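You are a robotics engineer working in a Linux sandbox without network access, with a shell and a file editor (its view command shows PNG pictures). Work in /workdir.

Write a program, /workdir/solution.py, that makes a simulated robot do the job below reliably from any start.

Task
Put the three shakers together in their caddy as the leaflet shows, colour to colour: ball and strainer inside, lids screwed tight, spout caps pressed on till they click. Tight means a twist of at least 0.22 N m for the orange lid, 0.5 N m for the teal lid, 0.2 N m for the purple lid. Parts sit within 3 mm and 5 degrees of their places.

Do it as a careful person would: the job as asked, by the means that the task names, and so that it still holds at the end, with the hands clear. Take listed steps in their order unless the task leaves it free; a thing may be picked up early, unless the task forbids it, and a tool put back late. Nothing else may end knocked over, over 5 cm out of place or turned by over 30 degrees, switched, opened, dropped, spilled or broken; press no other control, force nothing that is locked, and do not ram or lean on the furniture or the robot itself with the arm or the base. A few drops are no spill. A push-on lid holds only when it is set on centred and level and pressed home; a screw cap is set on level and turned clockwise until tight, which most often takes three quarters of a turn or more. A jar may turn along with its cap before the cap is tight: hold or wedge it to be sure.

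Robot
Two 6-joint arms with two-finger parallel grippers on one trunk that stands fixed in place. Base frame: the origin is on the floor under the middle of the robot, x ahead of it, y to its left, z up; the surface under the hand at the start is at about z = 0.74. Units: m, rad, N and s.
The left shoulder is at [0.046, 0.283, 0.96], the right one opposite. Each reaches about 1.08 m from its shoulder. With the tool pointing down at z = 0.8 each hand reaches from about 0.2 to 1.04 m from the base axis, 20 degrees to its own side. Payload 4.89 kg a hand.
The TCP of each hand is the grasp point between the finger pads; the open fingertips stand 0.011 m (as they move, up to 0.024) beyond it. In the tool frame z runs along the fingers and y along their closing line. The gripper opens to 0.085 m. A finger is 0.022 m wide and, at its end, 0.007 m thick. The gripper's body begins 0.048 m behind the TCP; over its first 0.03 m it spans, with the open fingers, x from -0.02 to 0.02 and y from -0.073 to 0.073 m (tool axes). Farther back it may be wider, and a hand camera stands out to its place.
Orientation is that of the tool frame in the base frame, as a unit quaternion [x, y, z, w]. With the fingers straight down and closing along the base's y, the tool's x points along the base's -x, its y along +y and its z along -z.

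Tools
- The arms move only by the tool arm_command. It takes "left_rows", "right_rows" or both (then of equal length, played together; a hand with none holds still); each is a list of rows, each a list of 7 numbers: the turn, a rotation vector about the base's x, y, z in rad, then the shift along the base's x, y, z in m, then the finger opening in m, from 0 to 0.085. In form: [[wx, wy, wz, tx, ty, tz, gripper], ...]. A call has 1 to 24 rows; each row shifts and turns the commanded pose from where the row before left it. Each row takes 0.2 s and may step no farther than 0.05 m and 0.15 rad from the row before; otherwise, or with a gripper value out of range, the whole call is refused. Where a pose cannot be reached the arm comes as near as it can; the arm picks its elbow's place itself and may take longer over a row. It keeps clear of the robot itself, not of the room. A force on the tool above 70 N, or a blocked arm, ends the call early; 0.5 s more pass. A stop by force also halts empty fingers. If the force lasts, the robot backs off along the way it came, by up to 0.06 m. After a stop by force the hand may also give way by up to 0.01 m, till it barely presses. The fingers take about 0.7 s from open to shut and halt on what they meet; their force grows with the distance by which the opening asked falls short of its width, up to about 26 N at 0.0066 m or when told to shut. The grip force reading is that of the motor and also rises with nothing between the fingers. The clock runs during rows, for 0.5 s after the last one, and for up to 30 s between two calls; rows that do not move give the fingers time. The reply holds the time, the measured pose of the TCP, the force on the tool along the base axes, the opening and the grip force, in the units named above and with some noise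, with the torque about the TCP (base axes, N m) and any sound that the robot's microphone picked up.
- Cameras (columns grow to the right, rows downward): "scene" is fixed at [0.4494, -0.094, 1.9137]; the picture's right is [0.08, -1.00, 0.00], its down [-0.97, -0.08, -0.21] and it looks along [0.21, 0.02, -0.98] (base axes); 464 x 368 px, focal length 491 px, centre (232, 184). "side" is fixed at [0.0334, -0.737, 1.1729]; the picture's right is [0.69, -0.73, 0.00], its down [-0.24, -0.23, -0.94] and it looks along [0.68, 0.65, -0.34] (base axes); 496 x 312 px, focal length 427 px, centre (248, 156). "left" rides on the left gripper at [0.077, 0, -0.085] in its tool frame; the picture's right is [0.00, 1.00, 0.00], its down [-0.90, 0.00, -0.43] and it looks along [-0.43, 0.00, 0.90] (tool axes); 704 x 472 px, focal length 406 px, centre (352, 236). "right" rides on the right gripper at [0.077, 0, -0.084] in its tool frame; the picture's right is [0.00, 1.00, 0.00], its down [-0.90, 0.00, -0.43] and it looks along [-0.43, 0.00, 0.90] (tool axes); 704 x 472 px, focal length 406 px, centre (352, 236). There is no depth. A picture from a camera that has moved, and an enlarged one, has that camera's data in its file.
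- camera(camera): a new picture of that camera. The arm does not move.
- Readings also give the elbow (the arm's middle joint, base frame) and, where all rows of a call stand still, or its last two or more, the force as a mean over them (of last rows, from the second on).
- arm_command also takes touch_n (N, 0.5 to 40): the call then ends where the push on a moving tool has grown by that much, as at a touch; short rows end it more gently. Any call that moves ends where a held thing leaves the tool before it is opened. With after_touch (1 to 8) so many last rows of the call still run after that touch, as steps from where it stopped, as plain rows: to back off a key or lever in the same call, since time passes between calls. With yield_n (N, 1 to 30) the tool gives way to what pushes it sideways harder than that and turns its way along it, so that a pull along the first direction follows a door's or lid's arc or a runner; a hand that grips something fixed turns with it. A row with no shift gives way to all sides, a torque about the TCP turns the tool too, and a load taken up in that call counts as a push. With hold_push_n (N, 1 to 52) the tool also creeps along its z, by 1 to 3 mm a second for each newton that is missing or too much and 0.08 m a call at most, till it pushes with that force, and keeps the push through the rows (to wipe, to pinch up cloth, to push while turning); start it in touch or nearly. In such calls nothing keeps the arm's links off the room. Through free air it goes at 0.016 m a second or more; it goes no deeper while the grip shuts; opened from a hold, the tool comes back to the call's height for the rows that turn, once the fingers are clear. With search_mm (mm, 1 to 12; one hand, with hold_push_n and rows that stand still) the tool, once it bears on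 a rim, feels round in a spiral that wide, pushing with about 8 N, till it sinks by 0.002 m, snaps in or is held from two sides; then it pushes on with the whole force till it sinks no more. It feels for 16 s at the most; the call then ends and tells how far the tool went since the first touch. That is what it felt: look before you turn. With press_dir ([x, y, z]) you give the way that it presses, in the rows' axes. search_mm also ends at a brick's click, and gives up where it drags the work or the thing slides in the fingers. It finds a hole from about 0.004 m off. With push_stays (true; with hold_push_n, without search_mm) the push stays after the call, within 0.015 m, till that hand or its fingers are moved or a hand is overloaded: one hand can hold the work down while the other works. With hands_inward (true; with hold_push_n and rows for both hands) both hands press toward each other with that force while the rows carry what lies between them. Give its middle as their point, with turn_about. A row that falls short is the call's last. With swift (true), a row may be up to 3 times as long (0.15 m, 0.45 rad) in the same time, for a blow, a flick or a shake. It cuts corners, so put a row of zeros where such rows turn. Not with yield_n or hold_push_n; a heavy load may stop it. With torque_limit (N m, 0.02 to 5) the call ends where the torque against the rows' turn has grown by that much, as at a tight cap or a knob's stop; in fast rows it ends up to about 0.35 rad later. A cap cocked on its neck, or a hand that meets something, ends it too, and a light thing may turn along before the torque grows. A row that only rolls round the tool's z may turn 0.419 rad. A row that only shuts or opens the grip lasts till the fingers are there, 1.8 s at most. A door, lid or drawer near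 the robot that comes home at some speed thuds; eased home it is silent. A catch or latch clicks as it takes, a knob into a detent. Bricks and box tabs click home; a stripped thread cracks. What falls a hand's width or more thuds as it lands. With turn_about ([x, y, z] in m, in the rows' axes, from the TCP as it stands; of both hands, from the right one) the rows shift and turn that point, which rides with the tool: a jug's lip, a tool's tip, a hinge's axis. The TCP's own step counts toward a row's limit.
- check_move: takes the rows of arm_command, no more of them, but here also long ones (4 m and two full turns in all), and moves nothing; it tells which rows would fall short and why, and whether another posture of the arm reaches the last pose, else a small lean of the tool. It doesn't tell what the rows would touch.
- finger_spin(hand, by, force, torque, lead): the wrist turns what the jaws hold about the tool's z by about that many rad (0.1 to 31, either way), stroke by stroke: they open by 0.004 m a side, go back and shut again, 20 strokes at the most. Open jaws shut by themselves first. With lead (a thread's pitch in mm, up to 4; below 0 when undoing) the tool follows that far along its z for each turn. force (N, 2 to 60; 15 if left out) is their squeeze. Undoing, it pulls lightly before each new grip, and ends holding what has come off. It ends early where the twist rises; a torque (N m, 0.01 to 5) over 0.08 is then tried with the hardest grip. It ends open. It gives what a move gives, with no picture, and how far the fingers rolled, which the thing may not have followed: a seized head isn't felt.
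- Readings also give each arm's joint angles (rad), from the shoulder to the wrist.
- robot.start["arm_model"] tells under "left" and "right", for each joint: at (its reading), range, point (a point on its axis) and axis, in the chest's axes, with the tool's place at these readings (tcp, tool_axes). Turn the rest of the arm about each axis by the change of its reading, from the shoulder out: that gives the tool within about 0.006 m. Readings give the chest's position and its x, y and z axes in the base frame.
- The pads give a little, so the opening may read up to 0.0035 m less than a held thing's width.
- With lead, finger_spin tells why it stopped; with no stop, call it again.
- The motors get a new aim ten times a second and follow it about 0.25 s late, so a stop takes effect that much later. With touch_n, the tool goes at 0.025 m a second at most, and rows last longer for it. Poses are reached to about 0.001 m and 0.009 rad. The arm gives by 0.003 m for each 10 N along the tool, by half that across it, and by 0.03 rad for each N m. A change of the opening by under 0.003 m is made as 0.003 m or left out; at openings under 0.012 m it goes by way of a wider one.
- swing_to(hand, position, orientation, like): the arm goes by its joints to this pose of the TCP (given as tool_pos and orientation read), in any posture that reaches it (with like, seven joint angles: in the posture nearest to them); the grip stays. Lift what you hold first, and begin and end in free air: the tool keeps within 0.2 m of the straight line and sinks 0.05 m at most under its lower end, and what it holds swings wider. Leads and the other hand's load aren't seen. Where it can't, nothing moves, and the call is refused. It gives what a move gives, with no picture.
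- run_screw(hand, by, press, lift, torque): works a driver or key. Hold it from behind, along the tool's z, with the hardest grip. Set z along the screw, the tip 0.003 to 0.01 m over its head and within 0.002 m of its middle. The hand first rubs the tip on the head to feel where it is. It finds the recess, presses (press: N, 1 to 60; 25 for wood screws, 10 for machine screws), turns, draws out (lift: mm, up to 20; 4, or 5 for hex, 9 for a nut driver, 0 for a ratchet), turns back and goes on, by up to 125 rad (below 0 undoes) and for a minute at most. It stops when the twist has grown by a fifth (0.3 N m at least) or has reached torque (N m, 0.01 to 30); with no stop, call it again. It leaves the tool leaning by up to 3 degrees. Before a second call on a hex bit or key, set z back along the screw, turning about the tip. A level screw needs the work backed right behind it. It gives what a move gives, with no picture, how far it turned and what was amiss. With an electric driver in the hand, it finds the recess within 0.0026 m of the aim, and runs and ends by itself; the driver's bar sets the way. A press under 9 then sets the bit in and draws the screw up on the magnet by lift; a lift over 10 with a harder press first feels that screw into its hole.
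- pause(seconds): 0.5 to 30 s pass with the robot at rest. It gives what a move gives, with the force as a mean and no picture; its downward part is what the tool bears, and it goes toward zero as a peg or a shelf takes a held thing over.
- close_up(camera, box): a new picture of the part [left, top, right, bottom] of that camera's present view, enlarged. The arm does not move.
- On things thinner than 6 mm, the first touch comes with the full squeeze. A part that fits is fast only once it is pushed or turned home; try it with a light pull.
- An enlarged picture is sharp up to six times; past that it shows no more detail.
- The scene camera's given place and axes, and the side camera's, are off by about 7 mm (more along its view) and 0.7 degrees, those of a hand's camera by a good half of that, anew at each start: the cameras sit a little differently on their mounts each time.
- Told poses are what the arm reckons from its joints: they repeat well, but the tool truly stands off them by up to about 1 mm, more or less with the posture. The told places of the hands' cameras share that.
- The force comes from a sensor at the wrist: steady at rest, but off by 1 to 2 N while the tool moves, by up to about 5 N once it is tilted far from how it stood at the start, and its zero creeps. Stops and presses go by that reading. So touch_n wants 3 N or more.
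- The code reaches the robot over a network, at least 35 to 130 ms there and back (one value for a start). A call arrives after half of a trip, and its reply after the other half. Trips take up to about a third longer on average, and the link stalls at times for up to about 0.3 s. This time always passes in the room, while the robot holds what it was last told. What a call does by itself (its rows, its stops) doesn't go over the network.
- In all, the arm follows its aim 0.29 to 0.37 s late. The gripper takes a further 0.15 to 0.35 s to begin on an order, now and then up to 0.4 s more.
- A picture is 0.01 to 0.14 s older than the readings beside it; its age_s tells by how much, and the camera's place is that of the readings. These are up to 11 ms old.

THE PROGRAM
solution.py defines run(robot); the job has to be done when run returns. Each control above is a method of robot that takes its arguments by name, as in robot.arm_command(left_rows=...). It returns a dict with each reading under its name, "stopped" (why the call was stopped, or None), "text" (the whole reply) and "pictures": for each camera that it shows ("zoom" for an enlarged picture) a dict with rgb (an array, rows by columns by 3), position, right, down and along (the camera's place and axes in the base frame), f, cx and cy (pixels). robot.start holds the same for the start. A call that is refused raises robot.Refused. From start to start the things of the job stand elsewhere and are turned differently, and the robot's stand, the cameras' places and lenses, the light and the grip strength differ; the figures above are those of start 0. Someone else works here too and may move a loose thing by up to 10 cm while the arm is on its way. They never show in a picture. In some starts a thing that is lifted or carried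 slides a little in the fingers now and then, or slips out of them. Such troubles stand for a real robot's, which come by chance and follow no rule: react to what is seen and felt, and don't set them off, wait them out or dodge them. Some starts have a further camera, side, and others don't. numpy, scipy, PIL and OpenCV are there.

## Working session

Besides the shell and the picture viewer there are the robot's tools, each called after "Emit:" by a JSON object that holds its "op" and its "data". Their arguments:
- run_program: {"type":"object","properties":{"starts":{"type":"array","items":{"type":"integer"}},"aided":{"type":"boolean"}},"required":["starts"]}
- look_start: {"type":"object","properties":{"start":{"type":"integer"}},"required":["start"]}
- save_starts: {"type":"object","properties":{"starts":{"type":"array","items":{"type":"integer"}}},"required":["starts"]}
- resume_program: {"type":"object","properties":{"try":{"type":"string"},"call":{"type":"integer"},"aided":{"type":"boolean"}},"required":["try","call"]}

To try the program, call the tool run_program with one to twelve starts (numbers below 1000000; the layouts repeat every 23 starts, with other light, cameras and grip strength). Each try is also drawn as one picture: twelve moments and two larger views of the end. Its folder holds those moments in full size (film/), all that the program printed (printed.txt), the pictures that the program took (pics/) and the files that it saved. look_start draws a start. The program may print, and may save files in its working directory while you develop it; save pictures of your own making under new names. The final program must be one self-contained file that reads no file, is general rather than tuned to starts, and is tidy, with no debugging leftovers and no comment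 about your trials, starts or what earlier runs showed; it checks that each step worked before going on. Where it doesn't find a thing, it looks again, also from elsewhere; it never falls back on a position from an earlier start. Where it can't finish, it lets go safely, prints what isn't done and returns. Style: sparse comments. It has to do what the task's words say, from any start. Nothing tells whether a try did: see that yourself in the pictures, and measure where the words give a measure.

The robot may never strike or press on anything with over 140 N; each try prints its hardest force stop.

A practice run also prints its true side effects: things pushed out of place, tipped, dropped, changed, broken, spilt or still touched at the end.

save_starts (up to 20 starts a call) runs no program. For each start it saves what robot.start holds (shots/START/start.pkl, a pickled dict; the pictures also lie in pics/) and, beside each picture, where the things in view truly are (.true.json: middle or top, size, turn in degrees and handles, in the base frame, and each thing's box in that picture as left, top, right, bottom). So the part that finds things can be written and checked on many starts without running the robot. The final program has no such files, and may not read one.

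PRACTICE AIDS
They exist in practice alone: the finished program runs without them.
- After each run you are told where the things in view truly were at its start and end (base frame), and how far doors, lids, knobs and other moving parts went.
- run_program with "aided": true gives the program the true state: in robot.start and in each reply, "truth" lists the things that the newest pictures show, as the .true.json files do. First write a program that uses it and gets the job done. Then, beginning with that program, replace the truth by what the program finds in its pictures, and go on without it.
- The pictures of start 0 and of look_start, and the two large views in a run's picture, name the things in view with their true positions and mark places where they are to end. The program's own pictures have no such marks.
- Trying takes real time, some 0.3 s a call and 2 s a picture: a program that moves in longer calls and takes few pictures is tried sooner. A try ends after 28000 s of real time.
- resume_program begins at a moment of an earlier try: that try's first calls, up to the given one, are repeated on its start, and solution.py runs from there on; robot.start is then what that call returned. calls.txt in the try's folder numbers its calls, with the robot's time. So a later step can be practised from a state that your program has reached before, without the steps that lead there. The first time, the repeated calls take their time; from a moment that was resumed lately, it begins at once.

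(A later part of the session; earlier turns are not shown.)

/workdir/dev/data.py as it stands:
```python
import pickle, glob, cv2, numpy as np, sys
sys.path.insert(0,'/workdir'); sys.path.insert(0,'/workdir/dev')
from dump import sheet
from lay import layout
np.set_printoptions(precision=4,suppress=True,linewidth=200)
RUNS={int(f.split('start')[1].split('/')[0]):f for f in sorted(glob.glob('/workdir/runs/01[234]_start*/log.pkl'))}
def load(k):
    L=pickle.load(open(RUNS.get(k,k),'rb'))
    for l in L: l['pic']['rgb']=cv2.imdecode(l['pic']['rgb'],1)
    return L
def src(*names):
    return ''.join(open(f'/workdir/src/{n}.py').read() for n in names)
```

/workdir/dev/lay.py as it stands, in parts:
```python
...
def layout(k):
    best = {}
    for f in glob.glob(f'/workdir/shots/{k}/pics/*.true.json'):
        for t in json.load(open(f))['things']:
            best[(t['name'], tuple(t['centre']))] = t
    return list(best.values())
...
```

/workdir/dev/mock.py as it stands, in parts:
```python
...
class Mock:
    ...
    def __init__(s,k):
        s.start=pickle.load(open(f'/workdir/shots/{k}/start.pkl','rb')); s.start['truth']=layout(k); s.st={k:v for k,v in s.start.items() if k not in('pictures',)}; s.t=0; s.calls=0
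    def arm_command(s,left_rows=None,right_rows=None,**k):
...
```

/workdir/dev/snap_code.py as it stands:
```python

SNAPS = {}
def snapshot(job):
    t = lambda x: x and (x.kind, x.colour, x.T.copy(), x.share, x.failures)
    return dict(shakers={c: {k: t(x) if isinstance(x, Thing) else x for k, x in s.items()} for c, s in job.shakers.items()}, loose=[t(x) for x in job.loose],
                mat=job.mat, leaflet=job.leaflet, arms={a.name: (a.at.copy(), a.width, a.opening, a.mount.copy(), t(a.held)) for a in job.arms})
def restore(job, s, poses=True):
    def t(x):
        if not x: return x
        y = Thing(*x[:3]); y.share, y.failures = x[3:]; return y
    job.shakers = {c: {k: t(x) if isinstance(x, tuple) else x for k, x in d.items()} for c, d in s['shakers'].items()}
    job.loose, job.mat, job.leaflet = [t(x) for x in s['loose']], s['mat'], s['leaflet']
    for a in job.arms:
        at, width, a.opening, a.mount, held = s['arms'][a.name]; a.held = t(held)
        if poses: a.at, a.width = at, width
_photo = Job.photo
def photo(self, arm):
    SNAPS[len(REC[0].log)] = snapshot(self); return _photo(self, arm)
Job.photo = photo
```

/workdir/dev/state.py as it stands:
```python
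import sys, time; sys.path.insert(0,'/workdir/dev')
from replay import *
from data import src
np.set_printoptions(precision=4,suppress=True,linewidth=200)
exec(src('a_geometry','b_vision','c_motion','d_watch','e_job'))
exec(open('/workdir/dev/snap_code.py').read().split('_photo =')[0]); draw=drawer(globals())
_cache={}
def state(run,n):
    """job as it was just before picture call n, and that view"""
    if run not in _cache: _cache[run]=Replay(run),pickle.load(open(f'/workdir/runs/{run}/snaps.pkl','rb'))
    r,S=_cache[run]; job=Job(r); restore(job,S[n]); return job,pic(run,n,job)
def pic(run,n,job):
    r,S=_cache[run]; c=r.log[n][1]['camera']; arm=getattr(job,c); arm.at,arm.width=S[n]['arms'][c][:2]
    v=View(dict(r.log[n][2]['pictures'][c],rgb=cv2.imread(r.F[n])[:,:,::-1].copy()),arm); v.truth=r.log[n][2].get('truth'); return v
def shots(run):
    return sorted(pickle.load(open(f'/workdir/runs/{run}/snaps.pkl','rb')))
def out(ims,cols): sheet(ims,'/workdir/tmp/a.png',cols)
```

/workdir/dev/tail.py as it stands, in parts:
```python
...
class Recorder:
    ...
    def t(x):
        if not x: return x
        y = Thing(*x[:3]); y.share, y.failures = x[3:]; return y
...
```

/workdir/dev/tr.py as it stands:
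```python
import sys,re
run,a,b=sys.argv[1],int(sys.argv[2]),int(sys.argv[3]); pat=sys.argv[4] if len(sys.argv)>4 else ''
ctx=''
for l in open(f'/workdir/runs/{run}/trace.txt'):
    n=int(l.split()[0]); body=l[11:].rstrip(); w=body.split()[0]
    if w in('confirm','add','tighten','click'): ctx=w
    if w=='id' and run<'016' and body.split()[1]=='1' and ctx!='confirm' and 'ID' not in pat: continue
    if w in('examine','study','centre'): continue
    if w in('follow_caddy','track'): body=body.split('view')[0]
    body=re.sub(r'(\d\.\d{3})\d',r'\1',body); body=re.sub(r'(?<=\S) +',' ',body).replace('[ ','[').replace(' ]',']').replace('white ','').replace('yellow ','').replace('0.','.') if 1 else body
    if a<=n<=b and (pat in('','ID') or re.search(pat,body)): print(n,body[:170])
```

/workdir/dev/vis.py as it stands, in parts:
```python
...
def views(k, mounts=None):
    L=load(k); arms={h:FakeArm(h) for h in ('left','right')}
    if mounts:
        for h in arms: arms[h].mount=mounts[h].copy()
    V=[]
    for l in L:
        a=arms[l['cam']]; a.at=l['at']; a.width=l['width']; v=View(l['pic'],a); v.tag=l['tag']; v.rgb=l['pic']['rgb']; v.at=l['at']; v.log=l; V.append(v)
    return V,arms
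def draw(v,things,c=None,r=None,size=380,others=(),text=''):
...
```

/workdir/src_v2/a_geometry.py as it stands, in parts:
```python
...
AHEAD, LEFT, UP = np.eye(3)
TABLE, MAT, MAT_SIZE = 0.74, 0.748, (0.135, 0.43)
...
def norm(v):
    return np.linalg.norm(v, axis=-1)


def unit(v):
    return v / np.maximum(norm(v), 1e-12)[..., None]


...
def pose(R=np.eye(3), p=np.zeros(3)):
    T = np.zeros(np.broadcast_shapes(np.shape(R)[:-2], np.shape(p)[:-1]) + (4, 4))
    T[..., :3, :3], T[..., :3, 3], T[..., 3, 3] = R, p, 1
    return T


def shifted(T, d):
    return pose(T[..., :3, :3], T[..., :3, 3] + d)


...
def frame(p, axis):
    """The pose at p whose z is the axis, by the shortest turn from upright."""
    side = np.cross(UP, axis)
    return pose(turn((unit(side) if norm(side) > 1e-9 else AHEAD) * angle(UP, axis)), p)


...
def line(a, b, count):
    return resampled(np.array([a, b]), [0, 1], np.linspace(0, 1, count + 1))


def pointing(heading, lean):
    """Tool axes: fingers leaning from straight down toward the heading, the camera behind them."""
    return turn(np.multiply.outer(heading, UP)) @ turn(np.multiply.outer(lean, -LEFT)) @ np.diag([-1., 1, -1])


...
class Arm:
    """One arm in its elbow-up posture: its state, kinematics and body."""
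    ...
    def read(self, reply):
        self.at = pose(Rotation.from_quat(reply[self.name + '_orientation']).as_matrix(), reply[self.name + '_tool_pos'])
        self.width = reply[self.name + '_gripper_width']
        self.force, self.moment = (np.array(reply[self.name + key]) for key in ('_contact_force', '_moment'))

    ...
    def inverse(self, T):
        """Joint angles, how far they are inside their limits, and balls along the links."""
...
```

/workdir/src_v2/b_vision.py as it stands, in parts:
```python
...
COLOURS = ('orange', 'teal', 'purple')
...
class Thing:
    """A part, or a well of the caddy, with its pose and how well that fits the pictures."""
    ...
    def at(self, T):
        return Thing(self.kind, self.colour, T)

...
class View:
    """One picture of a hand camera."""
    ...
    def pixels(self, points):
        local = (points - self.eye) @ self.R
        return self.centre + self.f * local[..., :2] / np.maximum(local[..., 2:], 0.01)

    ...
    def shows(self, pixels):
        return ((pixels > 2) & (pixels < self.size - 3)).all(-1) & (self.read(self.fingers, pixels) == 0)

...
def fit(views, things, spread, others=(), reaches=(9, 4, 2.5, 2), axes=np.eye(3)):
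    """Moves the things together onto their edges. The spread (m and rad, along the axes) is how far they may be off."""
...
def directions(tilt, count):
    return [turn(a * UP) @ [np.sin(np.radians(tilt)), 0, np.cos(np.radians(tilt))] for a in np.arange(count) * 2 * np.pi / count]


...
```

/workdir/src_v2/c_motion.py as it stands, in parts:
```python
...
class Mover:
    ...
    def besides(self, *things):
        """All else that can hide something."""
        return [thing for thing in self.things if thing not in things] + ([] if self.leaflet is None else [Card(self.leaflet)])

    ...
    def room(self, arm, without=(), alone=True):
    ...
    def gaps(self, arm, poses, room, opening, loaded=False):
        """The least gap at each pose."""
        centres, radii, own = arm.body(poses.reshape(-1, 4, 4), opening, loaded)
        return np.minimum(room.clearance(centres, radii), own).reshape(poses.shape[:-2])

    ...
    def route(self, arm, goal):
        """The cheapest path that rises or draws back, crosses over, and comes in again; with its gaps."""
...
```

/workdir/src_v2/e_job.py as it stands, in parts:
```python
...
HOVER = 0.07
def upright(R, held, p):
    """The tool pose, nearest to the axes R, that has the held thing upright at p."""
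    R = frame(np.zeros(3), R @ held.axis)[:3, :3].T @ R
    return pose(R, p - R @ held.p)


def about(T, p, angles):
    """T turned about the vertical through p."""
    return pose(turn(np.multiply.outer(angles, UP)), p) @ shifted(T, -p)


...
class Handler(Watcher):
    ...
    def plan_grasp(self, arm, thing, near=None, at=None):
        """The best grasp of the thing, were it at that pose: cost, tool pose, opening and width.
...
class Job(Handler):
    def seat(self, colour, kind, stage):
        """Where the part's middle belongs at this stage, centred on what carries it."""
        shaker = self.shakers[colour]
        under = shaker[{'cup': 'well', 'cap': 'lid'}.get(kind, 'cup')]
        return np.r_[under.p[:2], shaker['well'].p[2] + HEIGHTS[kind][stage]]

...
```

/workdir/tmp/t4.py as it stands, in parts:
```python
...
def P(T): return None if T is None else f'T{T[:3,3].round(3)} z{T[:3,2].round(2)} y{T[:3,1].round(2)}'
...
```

Emit:
{"op": "save_starts", "data": {"starts": [100,101,102,103,104,105,106,107,108,109,110,111,112,113,114,115,116,117,118,119]}}

```text
shots/100: start.pkl, pics/000_scene.true.json, pics/000_right.true.json, pics/000_left.true.json, pics/000_side.true.json
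shots/101: start.pkl, pics/000_scene.true.json, pics/000_right.true.json, pics/000_left.true.json, pics/000_side.true.json
shots/102: start.pkl, pics/000_scene.true.json, pics/000_right.true.json, pics/000_left.true.json, pics/000_side.true.json
shots/103: start.pkl, pics/000_scene.true.json, pics/000_right.true.json, pics/000_left.true.json, pics/000_side.true.json
shots/104: start.pkl, pics/000_scene.true.json, pics/000_right.true.json, pics/000_left.true.json, pics/000_side.true.json
shots/105: start.pkl, pics/000_scene.true.json, pics/000_right.true.json, pics/000_left.true.json, pics/000_side.true.json
shots/106: start.pkl, pics/000_scene.true.json, pics/000_right.true.json, pics/000_left.true.json, pics/000_side.true.json
shots/107: start.pkl, pics/000_scene.true.json, pics/000_right.true.json, pics/000_left.true.json, pics/000_side.true.json
shots/108: start.pkl, pics/000_scene.true.json, pics/000_right.true.json, pics/000_left.true.json, pics/000_side.true.json
shots/109: start.pkl, pics/000_scene.true.json, pics/000_right.true.json, pics/000_left.true.json, pics/000_side.true.json
shots/110: start.pkl, pics/000_scene.true.json, pics/000_right.true.json, pics/000_left.true.json, pics/000_side.true.json
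shots/111: start.pkl, pics/000_scene.true.json, pics/000_right.true.json, pics/000_left.true.json, pics/000_side.true.json
shots/112: start.pkl, pics/000_scene.true.json, pics/000_right.true.json, pics/000_left.true.json, pics/000_side.true.json
shots/113: start.pkl, pics/000_scene.true.json, pics/000_right.true.json, pics/000_left.true.json, pics/000_side.true.json
shots/114: start.pkl, pics/000_scene.true.json, pics/000_right.true.json, pics/000_left.true.json, pics/000_side.true.json
shots/115: start.pkl, pics/000_scene.true.json, pics/000_right.true.json, pics/000_left.true.json, pics/000_side.true.json
shots/116: start.pkl, pics/000_scene.true.json, pics/000_right.true.json, pics/000_left.true.json, pics/000_side.true.json
shots/117: start.pkl, pics/000_scene.true.json, pics/000_right.true.json, pics/000_left.true.json, pics/000_side.true.json
shots/118: start.pkl, pics/000_scene.true.json, pics/000_right.true.json, pics/000_left.true.json, pics/000_side.true.json
shots/119: start.pkl, pics/000_scene.true.json, pics/000_right.true.json, pics/000_left.true.json, pics/000_side.true.json
```

Emit:
{"op": "save_starts", "data": {"starts": [120,121,122,123,124,125,126,127,128,129,130,131,132,133,134,135,136,137,138,139]}}

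```text
shots/120: start.pkl, pics/000_scene.true.json, pics/000_right.true.json, pics/000_left.true.json, pics/000_side.true.json
shots/121: start.pkl, pics/000_scene.true.json, pics/000_right.true.json, pics/000_left.true.json, pics/000_side.true.json
shots/122: start.pkl, pics/000_scene.true.json, pics/000_right.true.json, pics/000_left.true.json, pics/000_side.true.json
shots/123: start.pkl, pics/000_scene.true.json, pics/000_right.true.json, pics/000_left.true.json, pics/000_side.true.json
shots/124: start.pkl, pics/000_scene.true.json, pics/000_right.true.json, pics/000_left.true.json, pics/000_side.true.json
shots/125: start.pkl, pics/000_scene.true.json, pics/000_right.true.json, pics/000_left.true.json, pics/000_side.true.json
shots/126: start.pkl, pics/000_scene.true.json, pics/000_right.true.json, pics/000_left.true.json, pics/000_side.true.json
shots/127: start.pkl, pics/000_scene.true.json, pics/000_right.true.json, pics/000_left.true.json, pics/000_side.true.json
shots/128: start.pkl, pics/000_scene.true.json, pics/000_right.true.json, pics/000_left.true.json, pics/000_side.true.json
shots/129: start.pkl, pics/000_scene.true.json, pics/000_right.true.json, pics/000_left.true.json, pics/000_side.true.json
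shots/130: start.pkl, pics/000_scene.true.json, pics/000_right.true.json, pics/000_left.true.json, pics/000_side.true.json
shots/131: start.pkl, pics/000_scene.true.json, pics/000_right.true.json, pics/000_left.true.json, pics/000_side.true.json
shots/132: start.pkl, pics/000_scene.true.json, pics/000_right.true.json, pics/000_left.true.json, pics/000_side.true.json
shots/133: start.pkl, pics/000_scene.true.json, pics/000_right.true.json, pics/000_left.true.json, pics/000_side.true.json
shots/134: start.pkl, pics/000_scene.true.json, pics/000_right.true.json, pics/000_left.true.json, pics/000_side.true.json
shots/135: start.pkl, pics/000_scene.true.json, pics/000_right.true.json, pics/000_left.true.json, pics/000_side.true.json
shots/136: start.pkl, pics/000_scene.true.json, pics/000_right.true.json, pics/000_left.true.json, pics/000_side.true.json
shots/137: start.pkl, pics/000_scene.true.json, pics/000_right.true.json, pics/000_left.true.json, pics/000_side.true.json
shots/138: start.pkl, pics/000_scene.true.json, pics/000_right.true.json, pics/000_left.true.json, pics/000_side.true.json
shots/139: start.pkl, pics/000_scene.true.json, pics/000_right.true.json, pics/000_left.true.json, pics/000_side.true.json
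```

Emit:
{"op": "save_starts", "data": {"starts": [140,141,142,143,144,145,146,147,148,149,150,151,152,153,154,155,156,157,158,159]}}

```text
shots/140: start.pkl, pics/000_scene.true.json, pics/000_right.true.json, pics/000_left.true.json, pics/000_side.true.json
shots/141: start.pkl, pics/000_scene.true.json, pics/000_right.true.json, pics/000_left.true.json, pics/000_side.true.json
shots/142: start.pkl, pics/000_scene.true.json, pics/000_right.true.json, pics/000_left.true.json, pics/000_side.true.json
shots/143: start.pkl, pics/000_scene.true.json, pics/000_right.true.json, pics/000_left.true.json, pics/000_side.true.json
shots/144: start.pkl, pics/000_scene.true.json, pics/000_right.true.json, pics/000_left.true.json, pics/000_side.true.json
shots/145: start.pkl, pics/000_scene.true.json, pics/000_right.true.json, pics/000_left.true.json, pics/000_side.true.json
shots/146: start.pkl, pics/000_scene.true.json, pics/000_right.true.json, pics/000_left.true.json, pics/000_side.true.json
shots/147: start.pkl, pics/000_scene.true.json, pics/000_right.true.json, pics/000_left.true.json, pics/000_side.true.json
shots/148: start.pkl, pics/000_scene.true.json, pics/000_right.true.json, pics/000_left.true.json, pics/000_side.true.json
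shots/149: start.pkl, pics/000_scene.true.json, pics/000_right.true.json, pics/000_left.true.json, pics/000_side.true.json
shots/150: start.pkl, pics/000_scene.true.json, pics/000_right.true.json, pics/000_left.true.json, pics/000_side.true.json
shots/151: start.pkl, pics/000_scene.true.json, pics/000_right.true.json, pics/000_left.true.json, pics/000_side.true.json
shots/152: start.pkl, pics/000_scene.true.json, pics/000_right.true.json, pics/000_left.true.json, pics/000_side.true.json
shots/153: start.pkl, pics/000_scene.true.json, pics/000_right.true.json, pics/000_left.true.json, pics/000_side.true.json
shots/154: start.pkl, pics/000_scene.true.json, pics/000_right.true.json, pics/000_left.true.json, pics/000_side.true.json
shots/155: start.pkl, pics/000_scene.true.json, pics/000_right.true.json, pics/000_left.true.json, pics/000_side.true.json
shots/156: start.pkl, pics/000_scene.true.json, pics/000_right.true.json, pics/000_left.true.json, pics/000_side.true.json
shots/157: start.pkl, pics/000_scene.true.json, pics/000_right.true.json, pics/000_left.true.json, pics/000_side.true.json
shots/158: start.pkl, pics/000_scene.true.json, pics/000_right.true.json, pics/000_left.true.json, pics/000_side.true.json
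shots/159: start.pkl, pics/000_scene.true.json, pics/000_right.true.json, pics/000_left.true.json, pics/000_side.true.json
```

```bash
cd /workdir && python dev/tr.py 016_start19 150 260 | cut -c1-150 | head -60;  python dev/tr.py 016_start13 0 600 '!!!'
```

```text
151      -> True
151    -> True
151  add strainer [orange, teal, purple]
151    pick left <strainer [.576 .113 .759] tilt .2 sh .95 err [-.4 .2 .5] ttilt 0>
156        id 2 <strainer [.576 .112 .758] tilt .4 sh .86 err [-1. -.2 -.2] ttilt 0> lead 126
156        = <strainer [.576 .112 .758] tilt .4 sh .86 err [-1. -.2 -.2] ttilt 0>
162      forget <strainer [.575 .112 .758] tilt .0 sh .86 err [-1.1 .9 -.2] ttilt 1>
163    aim left purple
163      !!! there is no room to put the strainer in
164  set_down left
167       STOP stopped in row 9 (left hand): the force on the tool changed by as much as was asked; the commanded pose now li
169  add strainer [orange, teal, purple]
169    pick left <strainer [.639 .090 .758] tilt .0 sh .00 err [-.5 1.1 -.3] ttilt 0>
174        id 2 <strainer [.638 .089 .759] tilt .4 sh .89 err [-1.1 .1 .] ttilt 0> lead 133
174        = <strainer [.638 .089 .759] tilt .4 sh .89 err [-1.1 .1 .] ttilt 0>
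180      forget <strainer [.638 .089 .759] tilt .0 sh .89 err [-1.1 .2 -.] ttilt 1>
181    aim left purple
181      !!! there is no room to put the strainer in
182  set_down left
185       STOP stopped in row 9 (left hand): the force on the tool changed by as much as was asked; the commanded pose now li
187  add strainer [orange, teal, purple]
187    pick left <strainer [.639 .089 .758] tilt .0 sh .00 err [-.7 .5 -.3] ttilt 0>
192        id 2 <strainer [.638 .088 .759] tilt .3 sh .87 err [-1.5 -.3 -.] ttilt 0> lead 129
192        = <strainer [.638 .088 .759] tilt .3 sh .87 err [-1.5 -.3 -.] ttilt 0>
198      forget <strainer [.638 .088 .759] tilt .0 sh .87 err [-.5 .6 -.] ttilt 1>
199    aim left purple
199      !!! there is no room to put the strainer in
200  set_down left
203       STOP stopped in row 9 (left hand): the force on the tool changed by as much as was asked; the commanded pose now li
205  add strainer [orange, teal, purple]
205    pick left <strainer [.639 .090 .758] tilt .0 sh .00 err [-.5 .5 -.3] ttilt 0>
210        id 2 <strainer [.638 .089 .759] tilt .4 sh .86 err [-1.1 -.1 .1] ttilt 0> lead 127
210        = <strainer [.638 .089 .759] tilt .4 sh .86 err [-1.1 -.1 .1] ttilt 0>
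216      forget <strainer [.638 .089 .759] tilt .0 sh .86 err [-1.1 -.1 .1] ttilt 0>
217    aim left purple
217      !!! there is no room to put the strainer in
218  set_down left
221       STOP stopped in row 9 (left hand): the force on the tool changed by as much as was asked; the commanded pose now li
223  add strainer [orange, teal, purple]
223    pick left <strainer [.639 .089 .758] tilt .0 sh .00 err [.3 .6 -.4] ttilt 0>
228        id 2 <strainer [.638 .089 .759] tilt .4 sh .83 err [-.7 .1 .1] ttilt 0> lead 116
228        = <strainer [.638 .089 .759] tilt .4 sh .83 err [-.7 .1 .1] ttilt 0>
236      !!! the fingers missed the strainer
236  add strainer [orange, teal, purple]
236    pick left <strainer [.759 .371 .751] tilt .0 sh .88 err [-1.3 -.6 .3] ttilt 0>
241        id 2 <strainer [.759 .371 .751] tilt .4 sh .85 err [-1.5 -.5 .4] ttilt 0> lead 124
241        = <strainer [.759 .371 .751] tilt .4 sh .85 err [-1.5 -.5 .4] ttilt 0>
247      forget <strainer [.759 .371 .751] tilt .0 sh .85 err [-1.5 -.5 .3] ttilt 0>
248         STOP stopped in row 5 (left hand): the held thing left the tool; the commanded pose is now the measured one
248      !!! the left arm stopped in row 5 (left hand): the held thing left the tool; the commanded pose is now the measured one
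249  add strainer [orange, teal, purple]
249    confirm right orange strainer
252      id 1 <strainer [.693 -.025 .87] tilt 6.4 sh .38> lead -8
254      id 2 <strainer [.694 -.025 .865] tilt .3 sh .40> lead -13
256      id 3 <strainer [.695 -.025 .865] tilt .6 sh .39> lead -26
256      -> False
256    confirm right teal strainer
258      id 1 <strainer [.692 -.121 .871] tilt 6.6 sh .38> lead -9
260      id 2 <strainer [.694 -.120 .866] tilt .4 sh .45> lead 2
164      !!! the fingers missed the strainer
251      !!! no free path for the right arm
```

```bash
cd /workdir && cat > tmp/t10.py <<'E'
import sys; sys.path.insert(0,'/workdir/dev')
from state import *
M=sys.modules['state']
run='016_start19'; S=shots(run); n=[x for x in S if x>163][0]
job,v=state(run,n); arm=job.left
held=Thing('strainer','white',frame(np.array([0,0,0.02]),-UP))
arm.width=0.0127
for kind,z,w in (('strainer',0.02,0.0127),):
  for colour in COLOURS:
    shaker=job.shakers[colour]; arm.held=held
    entry, rest = (job.seat(colour, held.kind, stage) for stage in (0, 1))
    headings = np.radians(np.arange(-120, 121, 15))
    T = about(upright(pointing(0., 0.), held, rest), rest, headings)
    over = shifted(T, entry - rest + 0.03 * UP - 0.035 * unit(T[:, :3, 0] * [1, 1, 0]))
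    leaving = np.array([T, shifted(T, -0.05 * T[:, :3, 2])])
    print(colour,rest)
    print((job.gaps(arm, leaving, job.room(arm, list(shaker.values())), arm.width + 0.012)*1000).round())
    print((job.gaps(arm, over, job.room(arm), arm.width, True)*1000).round())
    print(arm.inverse(leaving[1])[0][8],arm.limits.T)
E
python tmp/t10.py; python dev/tr.py 016_start13 150 170; python dev/tr.py 016_start13 235 260
```

```text
orange [ 0.6951 -0.0252  0.8671]
[[50. 54. 59. 55. 50. 46. 44. 43. 44. 43. 44. 46. 50. 54. 59. 55. 50.]
 [72. 75. 78. 75. 72. 70. 70. 70. 71. 70. 70. 70. 72. 75. 78. 75. 72.]]
[30. 30. 30. 30. 30. 30. 30. 30. 30. 30. 30. 30. 30. 30. 30. 30. 30.]
[0.4374 0.7329 1.0879 1.8207 1.5708 0.4374] [[-2.9071 -1.5981  0.3    -1.0919  0.4    -2.9943]
 [ 2.9071  1.8948  2.8023  4.7048  2.7416  2.9943]]
teal [ 0.6952 -0.1205  0.8671]
[[50. 54. 58. 54. 50. 46. 43. 43. 43. 43. 43. 46. 50. 54. 58. 54. 50.]
 [72. 74. 78. 75. 72. 70. 69. 70. 71. 70. 69. 70. 72. 74. 78. 75. 72.]]
[30. 30. 30. 30. 30. 30. 30. 30. 30. 30. 30. 30. 30. 30. 30. 30. 30.]
[0.5434 0.9037 0.7797 1.6834 1.5708 0.5434] [[-2.9071 -1.5981  0.3    -1.0919  0.4    -2.9943]
 [ 2.9071  1.8948  2.8023  4.7048  2.7416  2.9943]]
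purple [ 0.6958 -0.2156  0.8671]
[[   50.    54.    58.    54.    50.    46.    43.    43.    43.    43.    43.    46.    50.    54.    58.    54.    50.]
 [-1000. -1000. -1000. -1000. -1000. -1000. -1000. -1000. -1000. -1000. -1000. -1000. -1000. -1000. -1000. -1000. -1000.]]
[-1000. -1000. -1000. -1000. -1000. -1000. -1000. -1000. -1000. -1000. -1000. -1000.    30.    30.    30.    30.    30.]
[0.6353 1.3002 0.     1.3002 1.5708 0.6353] [[-2.9071 -1.5981  0.3    -1.0919  0.4    -2.9943]
 [ 2.9071  1.8948  2.8023  4.7048  2.7416  2.9943]]
151      -> True
151    -> True
151  add strainer [orange, teal, purple]
151    pick left <strainer [.582 .222 .758] tilt .0 sh .92 err [.5 .5 -.2] ttilt 0>
156        id 2 <strainer [.582 .222 .758] tilt .9 sh .84 err [.5 .6 -.2] ttilt 0> lead 120
156        = <strainer [.582 .222 .758] tilt .9 sh .84 err [.5 .6 -.2] ttilt 0>
164      !!! the fingers missed the strainer
164  add strainer [orange, teal, purple]
164    pick left <strainer [.481 -.054 .759] tilt 1.4 sh .93 err [-1.2 .4 .6] ttilt 0>
167        forget <strainer [.582 .222 .758] tilt .0 sh .84>
169        id 2 <strainer [.483 -.054 .758] tilt 1.0 sh .83 err [.4 .7 -.2] ttilt 0> lead 116
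169        = <strainer [.483 -.054 .758] tilt 1.0 sh .83 err [.4 .7 -.2] ttilt 0>
236      forget <purple lid [.501 -.220 .770] tilt .0 sh .81 err [-.8 .1 -.8] ttilt 0>
237    aim right purple
239        -> <purple lid [.630 -.264 .918] tilt .3 sh .75 err [-.3 -.1 -.3] ttilt 0>
239      track 
239        -> True
239      -> True
239    lower right purple
241         STOP stopped in row 7 (right hand): the force on the tool changed by as much as was asked; the commanded pose now l
241      -> True
243    confirm right purple lid
246      id 1 <purple lid [.594 -.264 .88] tilt .5 sh .79 err [-.2 -.1 -1.] ttilt 0> lead 34
246      -> True
246    -> True
246  add lid [orange, teal]
246    pick right <teal lid [.878 -.427 .759] tilt .6 sh .88 err [1.7 .7 -2.3] ttilt 0>
250        id 2 <teal lid [.876 -.427 .762] tilt .5 sh .83 err [-.6 .9 .4] ttilt 0> lead 30
250        = <teal lid [.876 -.427 .762] tilt .5 sh .83 err [-.6 .9 .4] ttilt 0>
251      !!! no free path for the right arm
251  add lid [orange, teal]
251    pick right <orange lid [.470 -.591 .767] tilt 9.8 sh .85 err [-1.1 1.4 .2] ttilt 10>
256        id 2 <orange lid [.471 -.591 .767] tilt 9.9 sh .83 err [-1. 1.3 .1] ttilt 10> lead 70
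256        = <orange lid [.471 -.591 .767] tilt 9.9 sh .83 err [-1. 1.3 .1] ttilt 10>
```

```bash
cd /workdir && cat > tmp/t11.py <<'E'
import sys; sys.path.insert(0,'/workdir/dev')
from state import *
import glob, json
rows=[]; ims=[]
for d in sorted(glob.glob('shots/*'),key=lambda s:int(s.split('/')[1])):
    st=pickle.load(open(d+'/start.pkl','rb'))
    cad=[t for f in glob.glob(d+'/pics/*.true.json') for t in (lambda j:j if isinstance(j,list) else j.get('things',j.get('truth')))(json.load(open(f))) if 'caddy' in t['name']][0]
    for name in ('left','right'):
        arm=Arm(name,st); v=View(st['pictures'][name],arm)
        pts=np.array([[x,y,0] for x in np.linspace(-.12,.12,25) for y in np.linspace(-.4,.4,81)])+[*cad['centre'][:2],MAT]
        px=v.pixels(pts); px=px[v.shows(px)]
        raw=np.asarray(st['pictures'][name]['rgb'],np.float32)
        c=np.log(v.read(v.image,px)+1); m=np.median(np.c_[c[:,0]-c[:,1],c[:,2]-c[:,1],c[:,1]],0)
        noise=np.median(abs(v.read(raw-cv2.GaussianBlur(raw,(0,0),1.5),px)))
        g=cv2.GaussianBlur(raw.mean(2),(0,0),.7); gr=np.hypot(*np.gradient(g)); g2=cv2.GaussianBlur(raw.mean(2),(0,0),3); gr2=np.hypot(*np.gradient(g2))
        sharp=np.percentile(gr,99.7)/np.percentile(gr2,99.7)
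        # bootstrap
        L=np.log(v.image[::4,::4].reshape(-1,3)+1); L=L[(L.mean(1)>np.median(L.mean(1))-0.7)&(L.max(1)<5.5)]
        ch=L-L[:,1:2]; warm=ch[:,0]-ch[:,2]; lo,hi=np.percentile(warm,[5,30]); b=np.median(ch[(warm>lo)&(warm<hi)],0)
        rows.append((int(d.split('/')[1]),name=='right',*m,noise,sharp,b[0]-m[0],b[2]-m[1],len(px),(raw.max(2)>250).mean())); ims.append(raw.astype(np.uint8)[::2,::2,::-1])
R=np.array(rows); pickle.dump(R,open('tmp/cams.pkl','wb'))
for k,n in enumerate('r-g b-g logG noise sharp boot_r boot_b npx sat'.split()): print(n,np.percentile(R[:,2+k],[0,2,10,50,90,98,100]).round(3))
sel=[]
for k,s in ((2,1),(2,-1),(3,1),(3,-1),(4,1),(4,-1),(5,-1),(6,1),(10,-1)):
    o=np.argsort(s*R[:,k]); sel+= [i for i in o[:6] if i not in sel][:2]
o=[]
for i in sel[:16]:
    im=ims[i].copy(); cv2.putText(im,f'{int(R[i,0])}{"LR"[int(R[i,1])]}',(3,20),0,.7,(0,0,255),2); o.append(im); print(R[i].round(2))
out(o,4)
E
python tmp/t11.py
```

```text
r-g [-0.343 -0.094 -0.071 -0.024  0.035  0.075  0.096]
b-g [-0.117 -0.096 -0.067 -0.013  0.052  0.076  0.148]
logG [4.458 4.626 4.686 4.84  4.999 5.137 5.245]
noise [0.425 0.521 0.59  0.913 1.617 1.768 1.959]
sharp [2.292 2.326 2.422 2.855 3.331 3.611 3.671]
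boot_r [-0.072 -0.051 -0.018 -0.007 -0.001  0.002  0.017]
boot_b [-0.022 -0.003  0.     0.004  0.014  0.035  0.051]
npx [ 264.   507.9  738.5 1160.5 1441.5 1643.1 1901. ]
sat [0.    0.    0.    0.    0.024 0.08  0.112]
[  22.      0.     -0.34    0.15    4.82    0.99    2.86   -0.      0.   1018.      0.  ]
[  20.      1.     -0.14    0.09    5.19    0.74    2.51   -0.01    0.   1032.      0.09]
[ 154.      1.      0.1    -0.07    4.69    0.75    2.79   -0.01    0.01 1252.      0.04]
[ 135.      1.      0.09   -0.09    4.97    1.14    3.66   -0.      0.   1234.      0.  ]
[ 106.      0.      0.08   -0.12    4.92    1.34    3.03   -0.01    0.01 1303.      0.01]
[ 146.      1.      0.04   -0.11    4.96    0.76    3.17   -0.01    0.01 1481.      0.11]
[  13.      1.     -0.06    0.09    4.78    0.72    2.75   -0.01    0.   1366.      0.  ]
[ 139.      1.     -0.08    0.08    4.69    1.6     2.29   -0.01    0.   1229.      0.  ]
[   3.      0.      0.03   -0.07    4.46    0.72    3.05   -0.01    0.   1273.      0.  ]
[  7.     1.    -0.07   0.05   4.57   0.75   2.79  -0.01   0.   841.     0.  ]
[114.     0.    -0.03  -0.     5.24   0.92   2.87  -0.     0.   602.     0.02]
[ 158.      0.     -0.05    0.02    5.22    1.65    2.79   -0.      0.   1213.      0.07]
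[  15.      1.     -0.04    0.03    4.93    1.96    2.55   -0.01    0.   1257.      0.  ]
[ 117.      0.     -0.08    0.02    4.92    1.84    3.01   -0.01    0.   1358.      0.  ]
[ 130.      0.     -0.04   -0.02    4.78    1.11    2.31   -0.      0.   1186.      0.  ]
[ 136.      1.     -0.02   -0.01    4.79    0.55    2.32   -0.01    0.   1362.      0.  ]
```

View /workdir/tmp/a.png

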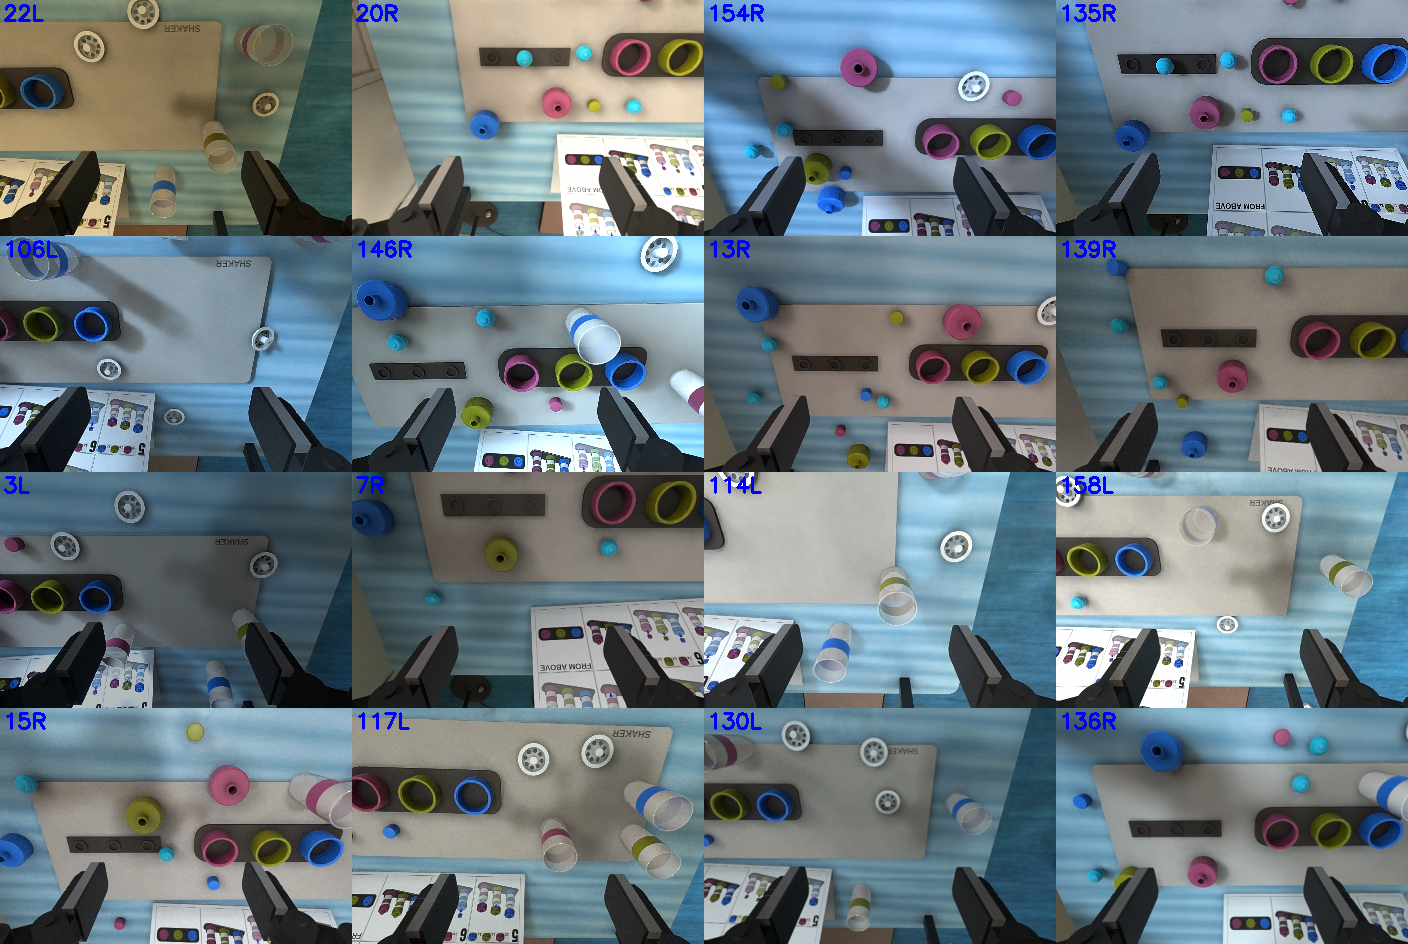

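```bash
cd /workdir && cat > tmp/t12.py <<'E'
import sys; sys.path.insert(0,'/workdir/dev')
sys.path.insert(0,'/workdir/tmp')
from t4 import *
import glob,json
print(sorted({tuple([t for f in glob.glob(f'shots/{k}/pics/*.true.json') for t in (lambda j:j if isinstance(j,list) else j.get('things',j.get('truth')))(json.load(open(f))) if 'caddy' in t['name']][0]['centre'][:2]) for k in range(23)}))
run='016_start13'; job,v=state(run,250); arm=job.right
th=[t for t in job.loose if str(t)=='teal lid'][0]
th.T=pose(p=[.876,-.427,.762])
c,T,op,w=job.plan_grasp(arm,th); print(c,P(T),op); arm.opening=arm.width=op
goal=shifted(T,-HOVER*T[:3,2]); room=job.room(arm,alone=False)
print(P(arm.at),job.gaps(arm,np.array([arm.at,goal]),room,op),arm.inverse(np.array([arm.at,goal]))[:2])
offsets = [np.array([-back, 0, up]) for back in (0, 0.07, 0.15, 0.26) for up in (0, 0.04, 0.1, 0.17)]
for E in (arm.at,goal):
    print([round(job.gaps(arm,line(E,shifted(E,d),1+int(norm(d)/.015)),room,op).min()*1000) for d in offsets])
try: print(job.route(arm,goal)[1].min())
except Trouble as e: print(e)
E
python tmp/t12.py; python dev/tr.py 016_start13 260 300 'teal|!!!' | head; python dev/tr.py 016_start21 68 125 | cut -c1-140;  python dev/tr.py 016_start21 215 290 | cut -c1-140 | head -50
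```

```text
[(0.582, -0.126), (0.584, -0.152), (0.595, -0.17), (0.595, -0.12), (0.595, -0.07), (0.595, -0.02), (0.595, 0.03), (0.638, -0.121), (0.645, -0.12), (0.645, -0.07), (0.645, -0.02), (0.645, 0.03), (0.695, -0.12), (0.695, -0.02), (0.695, 0.03), (0.745, -0.02)]
0.13977365823538515 T[ 0.876 -0.427  0.765] z[ 0.  0. -1.] y[-0.77  0.64  0.  ] 0.0766
T[ 0.8   -0.391  0.914] z[ 0.23 -0.1  -0.97] y[0.42 0.91 0.  ] [0.0199 0.0162] (array([[-0.1171,  0.5846,  1.4935,  2.3187,  1.6469,  0.3108],
       [-0.1736,  0.9226,  1.0119,  1.9346,  1.5708, -1.0463]]), array([1.0946, 0.7119]))
[20, -10, -29, -32, 20, 20, 13, 3, 20, 20, 20, 17, 20, 20, 20, 20]
[16, 15, -15, -85, 16, 16, -15, -85, 16, 16, 5, -39, 16, 16, 16, 6]
0.0158676840364933
272  add lid [teal]
272    pick right <teal lid [.876 -.427 .762] tilt .0 sh .83 err [-.6 .9 .4] ttilt 0>
276        id 2 <teal lid [.876 -.427 .762] tilt .5 sh .82 err [-.7 .6 .4] ttilt 0> lead 29
276        = <teal lid [.876 -.427 .762] tilt .5 sh .82 err [-.7 .6 .4] ttilt 0>
282      forget <teal lid [.876 -.427 .762] tilt .0 sh .82 err [-.6 -.6 -.8] ttilt 0>
283    aim right teal
285        -> <teal lid [.624 -.186 .918] tilt 1.5 sh .62 err [-1.1 .9 -.5] ttilt 0>
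285    lower right teal
289    confirm right teal lid
292      id 1 <teal lid [.592 -.170 .88] tilt .4 sh .78 err [-.3 -.2 .] ttilt 0> lead 34
69         STOP stopped in row 14 (left hand): the force on the tool changed by as much as was asked; the commanded pose now l
69      -> True
71    confirm left purple cup
74      id 1 <purple cup [.644 -.216 .809] tilt .2 sh .69 err [-1.7 -.3 .4] ttilt 0> lead 33
74      -> True
74    -> True
74  add cup [orange, teal]
74    pick left <orange cup [.561 -.054 .804] tilt 1.2 sh .72 err [-. -.1 1.1] ttilt 0>
78        id 2 <orange cup [.561 -.054 .802] tilt .4 sh .80 err [-. -.2 -.3] ttilt 0> lead 97
78        = <orange cup [.561 -.054 .802] tilt .4 sh .80 err [-. -.2 -.3] ttilt 0>
84      forget <orange cup [.561 -.054 .802] tilt .0 sh .80 err [. -.4 -.3] ttilt 0>
85    aim left orange
87        -> <orange cup [.679 -.025 .870] tilt .4 sh .76 err [-.5 -.5 .3] ttilt 0>
87      track 
87        -> True
87      -> True
87    lower left orange
89         STOP stopped in row 14 (left hand): the force on the tool changed by as much as was asked; the commanded pose now l
89      -> True
91    confirm left orange cup
94      id 1 <orange cup [.645 -.025 .809] tilt .3 sh .71 err [-1. -.7 .3] ttilt 0> lead 36
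94      -> True
94    -> True
94  add cup [teal]
94    pick left <teal cup [.885 .117 .765] tilt 89.8 sh .77 err [-1.6 -.4 .9] ttilt 89>
98        id 2 <teal cup [.886 .117 .765] tilt 89.4 sh .77 err [-.4 -.3 .6] ttilt 89> lead 50
98        = <teal cup [.886 .117 .765] tilt 89.4 sh .77 err [-.4 -.3 .6] ttilt 89>
98      nudge left <teal cup [.886 .117 .765] tilt 89.4 sh .77 err [-.4 -.3 .6] ttilt 89>
101           STOP stopped in row 14 (left hand): the force on the tool changed by as much as was asked; the commanded pose now l
103      !!! there is no room to grasp the teal cup
103  add cup [teal]
103    pick left <teal cup [.888 .137 .765] tilt 89.4 sh .77 err [.3 -4.4 -.4] ttilt 89>
108        id 2 <teal cup [.887 .141 .766] tilt 89.2 sh .77 err [-.4 -.3 .1] ttilt 89> lead 53
108        = <teal cup [.887 .141 .766] tilt 89.2 sh .77 err [-.4 -.3 .1] ttilt 89>
114      forget <teal cup [.887 .141 .766] tilt 89.2 sh .77 err [-.3 -1.3 -.] ttilt 89>
115    set_down left
118         STOP stopped in row 10 (left hand): the force on the tool changed by as much as was asked; the commanded pose now l
120    -> True
120  add cup [teal]
120    pick left <teal cup [.590 .158 .773] tilt 89.7 sh .00 err [-.3 .5 -.4] ttilt 89>
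125        id 2 <teal cup [.590 .158 .774] tilt 89.0 sh .77 err [-.7 .2 .2] ttilt 89> lead 67
125        = <teal cup [.590 .158 .774] tilt 89.0 sh .77 err [-.7 .2 .2] ttilt 89>
215      -> True
216       HEARD : thud
217    confirm right purple ball
220      -> True
220    -> True
220  add strainer [orange, teal, purple]
220    pick left <strainer [.712 .252 .758] tilt 1.1 sh .86 err [.5 .3 -.7] ttilt 0>
225        id 2 <strainer [.712 .250 .759] tilt .7 sh .85 err [.2 -1.1 .4] ttilt 0> lead 123
225        = <strainer [.712 .250 .759] tilt .7 sh .85 err [.2 -1.1 .4] ttilt 0>
231      forget <strainer [.712 .251 .759] tilt .0 sh .85 err [.2 -.9 .4] ttilt 1>
232    aim left purple
234        -> <strainer [.679 -.215 .905] tilt .4 sh .66 err [-.3 .2 .3] ttilt 0>
234      track 
234        -> True
234      -> True
234    lower left purple
236         STOP stopped in row 7 (left hand): the force on the tool changed by as much as was asked; the commanded pose now li
236      -> True
238    confirm left purple strainer
241      id 1 <strainer [.644 -.217 .867] tilt 2.2 sh .66 err [-1.2 -1. .2] ttilt 0> lead 32
241      -> True
241    -> True
241  add strainer [orange, teal]
241    pick left <strainer [.469 .004 .750] tilt 1.7 sh .93 err [.1 .3 -.3] ttilt 0>
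245        id 2 <strainer [.469 .004 .751] tilt .8 sh .86 err [.3 .4 -.] ttilt 0> lead 126
245        = <strainer [.469 .004 .751] tilt .8 sh .86 err [.3 .4 -.] ttilt 0>
251      forget <strainer [.469 .004 .751] tilt .0 sh .86 err [.4 .3 .1] ttilt 1>
252    aim left teal
254        -> <strainer [.680 -.120 .906] tilt .5 sh .65 err [-.4 .3 .2] ttilt 1>
254      track 
254        -> True
254      -> True
254    lower left teal
256         STOP stopped in row 7 (left hand): the force on the tool changed by as much as was asked; the commanded pose now li
256      -> True
258    confirm left teal strainer
261      id 1 <strainer [.645 -.122 .867] tilt 1.8 sh .65 err [-.8 -.3 .2] ttilt 0> lead 31
261      -> True
261    -> True
261  add strainer [orange]
261    pick left <strainer [.931 .252 .757] tilt 164.2 sh .63 err [-22.1 -2.9 5.3] ttilt 149>
265        id 2 <strainer [.957 .254 .751] tilt 144.8 sh .42 err [3. -.2 -.9] ttilt 149> lead -5
267        id 3 <strainer [.956 .254 .751] tilt 144.8 sh .41 err [2.1 -.8 -.2] ttilt 149> lead -10
269        id 4 <strainer [.953 .254 .749] tilt 155.3 sh .49 err [-.4 -.1 -2.8] ttilt 149> lead 9
272        id 5 <strainer [.953 .253 .752] tilt 15.9 sh .55 err [-.2 -1.3 -.] ttilt 149> lead 31
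274        id 6 <strainer [.949 .250 .748] tilt 164.6 sh .27 err [-4.3 -4.3 -3.3] ttilt 149> lead -78
274        forget <strainer [.931 .252 .757] tilt 164.2 sh .27 err [-22.1 -2.9 5.3] ttilt 149>
274        !!! what looked like a strainer is none
274  add strainer [orange]
274    confirm right orange strainer
```

```bash
cd /workdir && cat > tmp/t13.py <<'E'
import sys; sys.path.insert(0,'/workdir/dev')
sys.path.insert(0,'/workdir/tmp')
from t4 import *
run='016_start21'; S=[n for n in shots(run) if 262<=n<=274]; job,v=state(run,S[0]); views=[pic(run,n,job) for n in S]
tr=[t for t in views[0].truth if 'strainer' in t['name'] and t['centre'][0]>.9][0]; print(tr)
best=None
for a in directions(149,24):
    t=Thing('strainer','white',frame(np.array(tr['centre']),a)); fit(views,[t],(.001,.001,.001,.1,.1,.1),job.besides()[-1:],(4,2.5,2))
    if best is None or t.share>best.share: best=t
print(best.p,best.axis,np.degrees(best.tilt),best.share)
ims=[]
for v in views:
    t=best.at(best.T); print(v.eye,round(fit([v],[t],(1e-4,)*6,job.besides()[-1:],(2,)),2))
    x,y=v.pixels(best.p).astype(int)
    for im in (v.image.astype(np.uint8),draw(v,[best])):
        im=cv2.copyMakeBorder(im,100,100,100,100,0)[y+40:y+160,x+40:x+160]; ims.append(cv2.resize(im,None,fx=2.9,fy=2.9,interpolation=cv2.INTER_CUBIC))
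out(ims,4)
E
python tmp/t13.py
```

```text
{'name': 'white strainer', 'centre': [0.954, 0.255, 0.752], 'size': [0.053, 0.053, 0.022], 'yaw': 180.0, 'tilt': 149, 'foot_top_z': [0.726, 0.778]}
[0.9539 0.2539 0.7518] [-0.4711  0.1345 -0.8718] 150.66743932884145 0.5578571684967506
[0.8307 0.1467 0.9294] 0.5
[0.8278 0.3539 0.9301] 0.59
[0.8114 0.2498 0.9481] 0.54
[0.9526 0.1451 0.9565] 0.6
[0.8472 0.3708 0.9304] 0.61
[0.7456 0.2506 0.8856] 0.42
```

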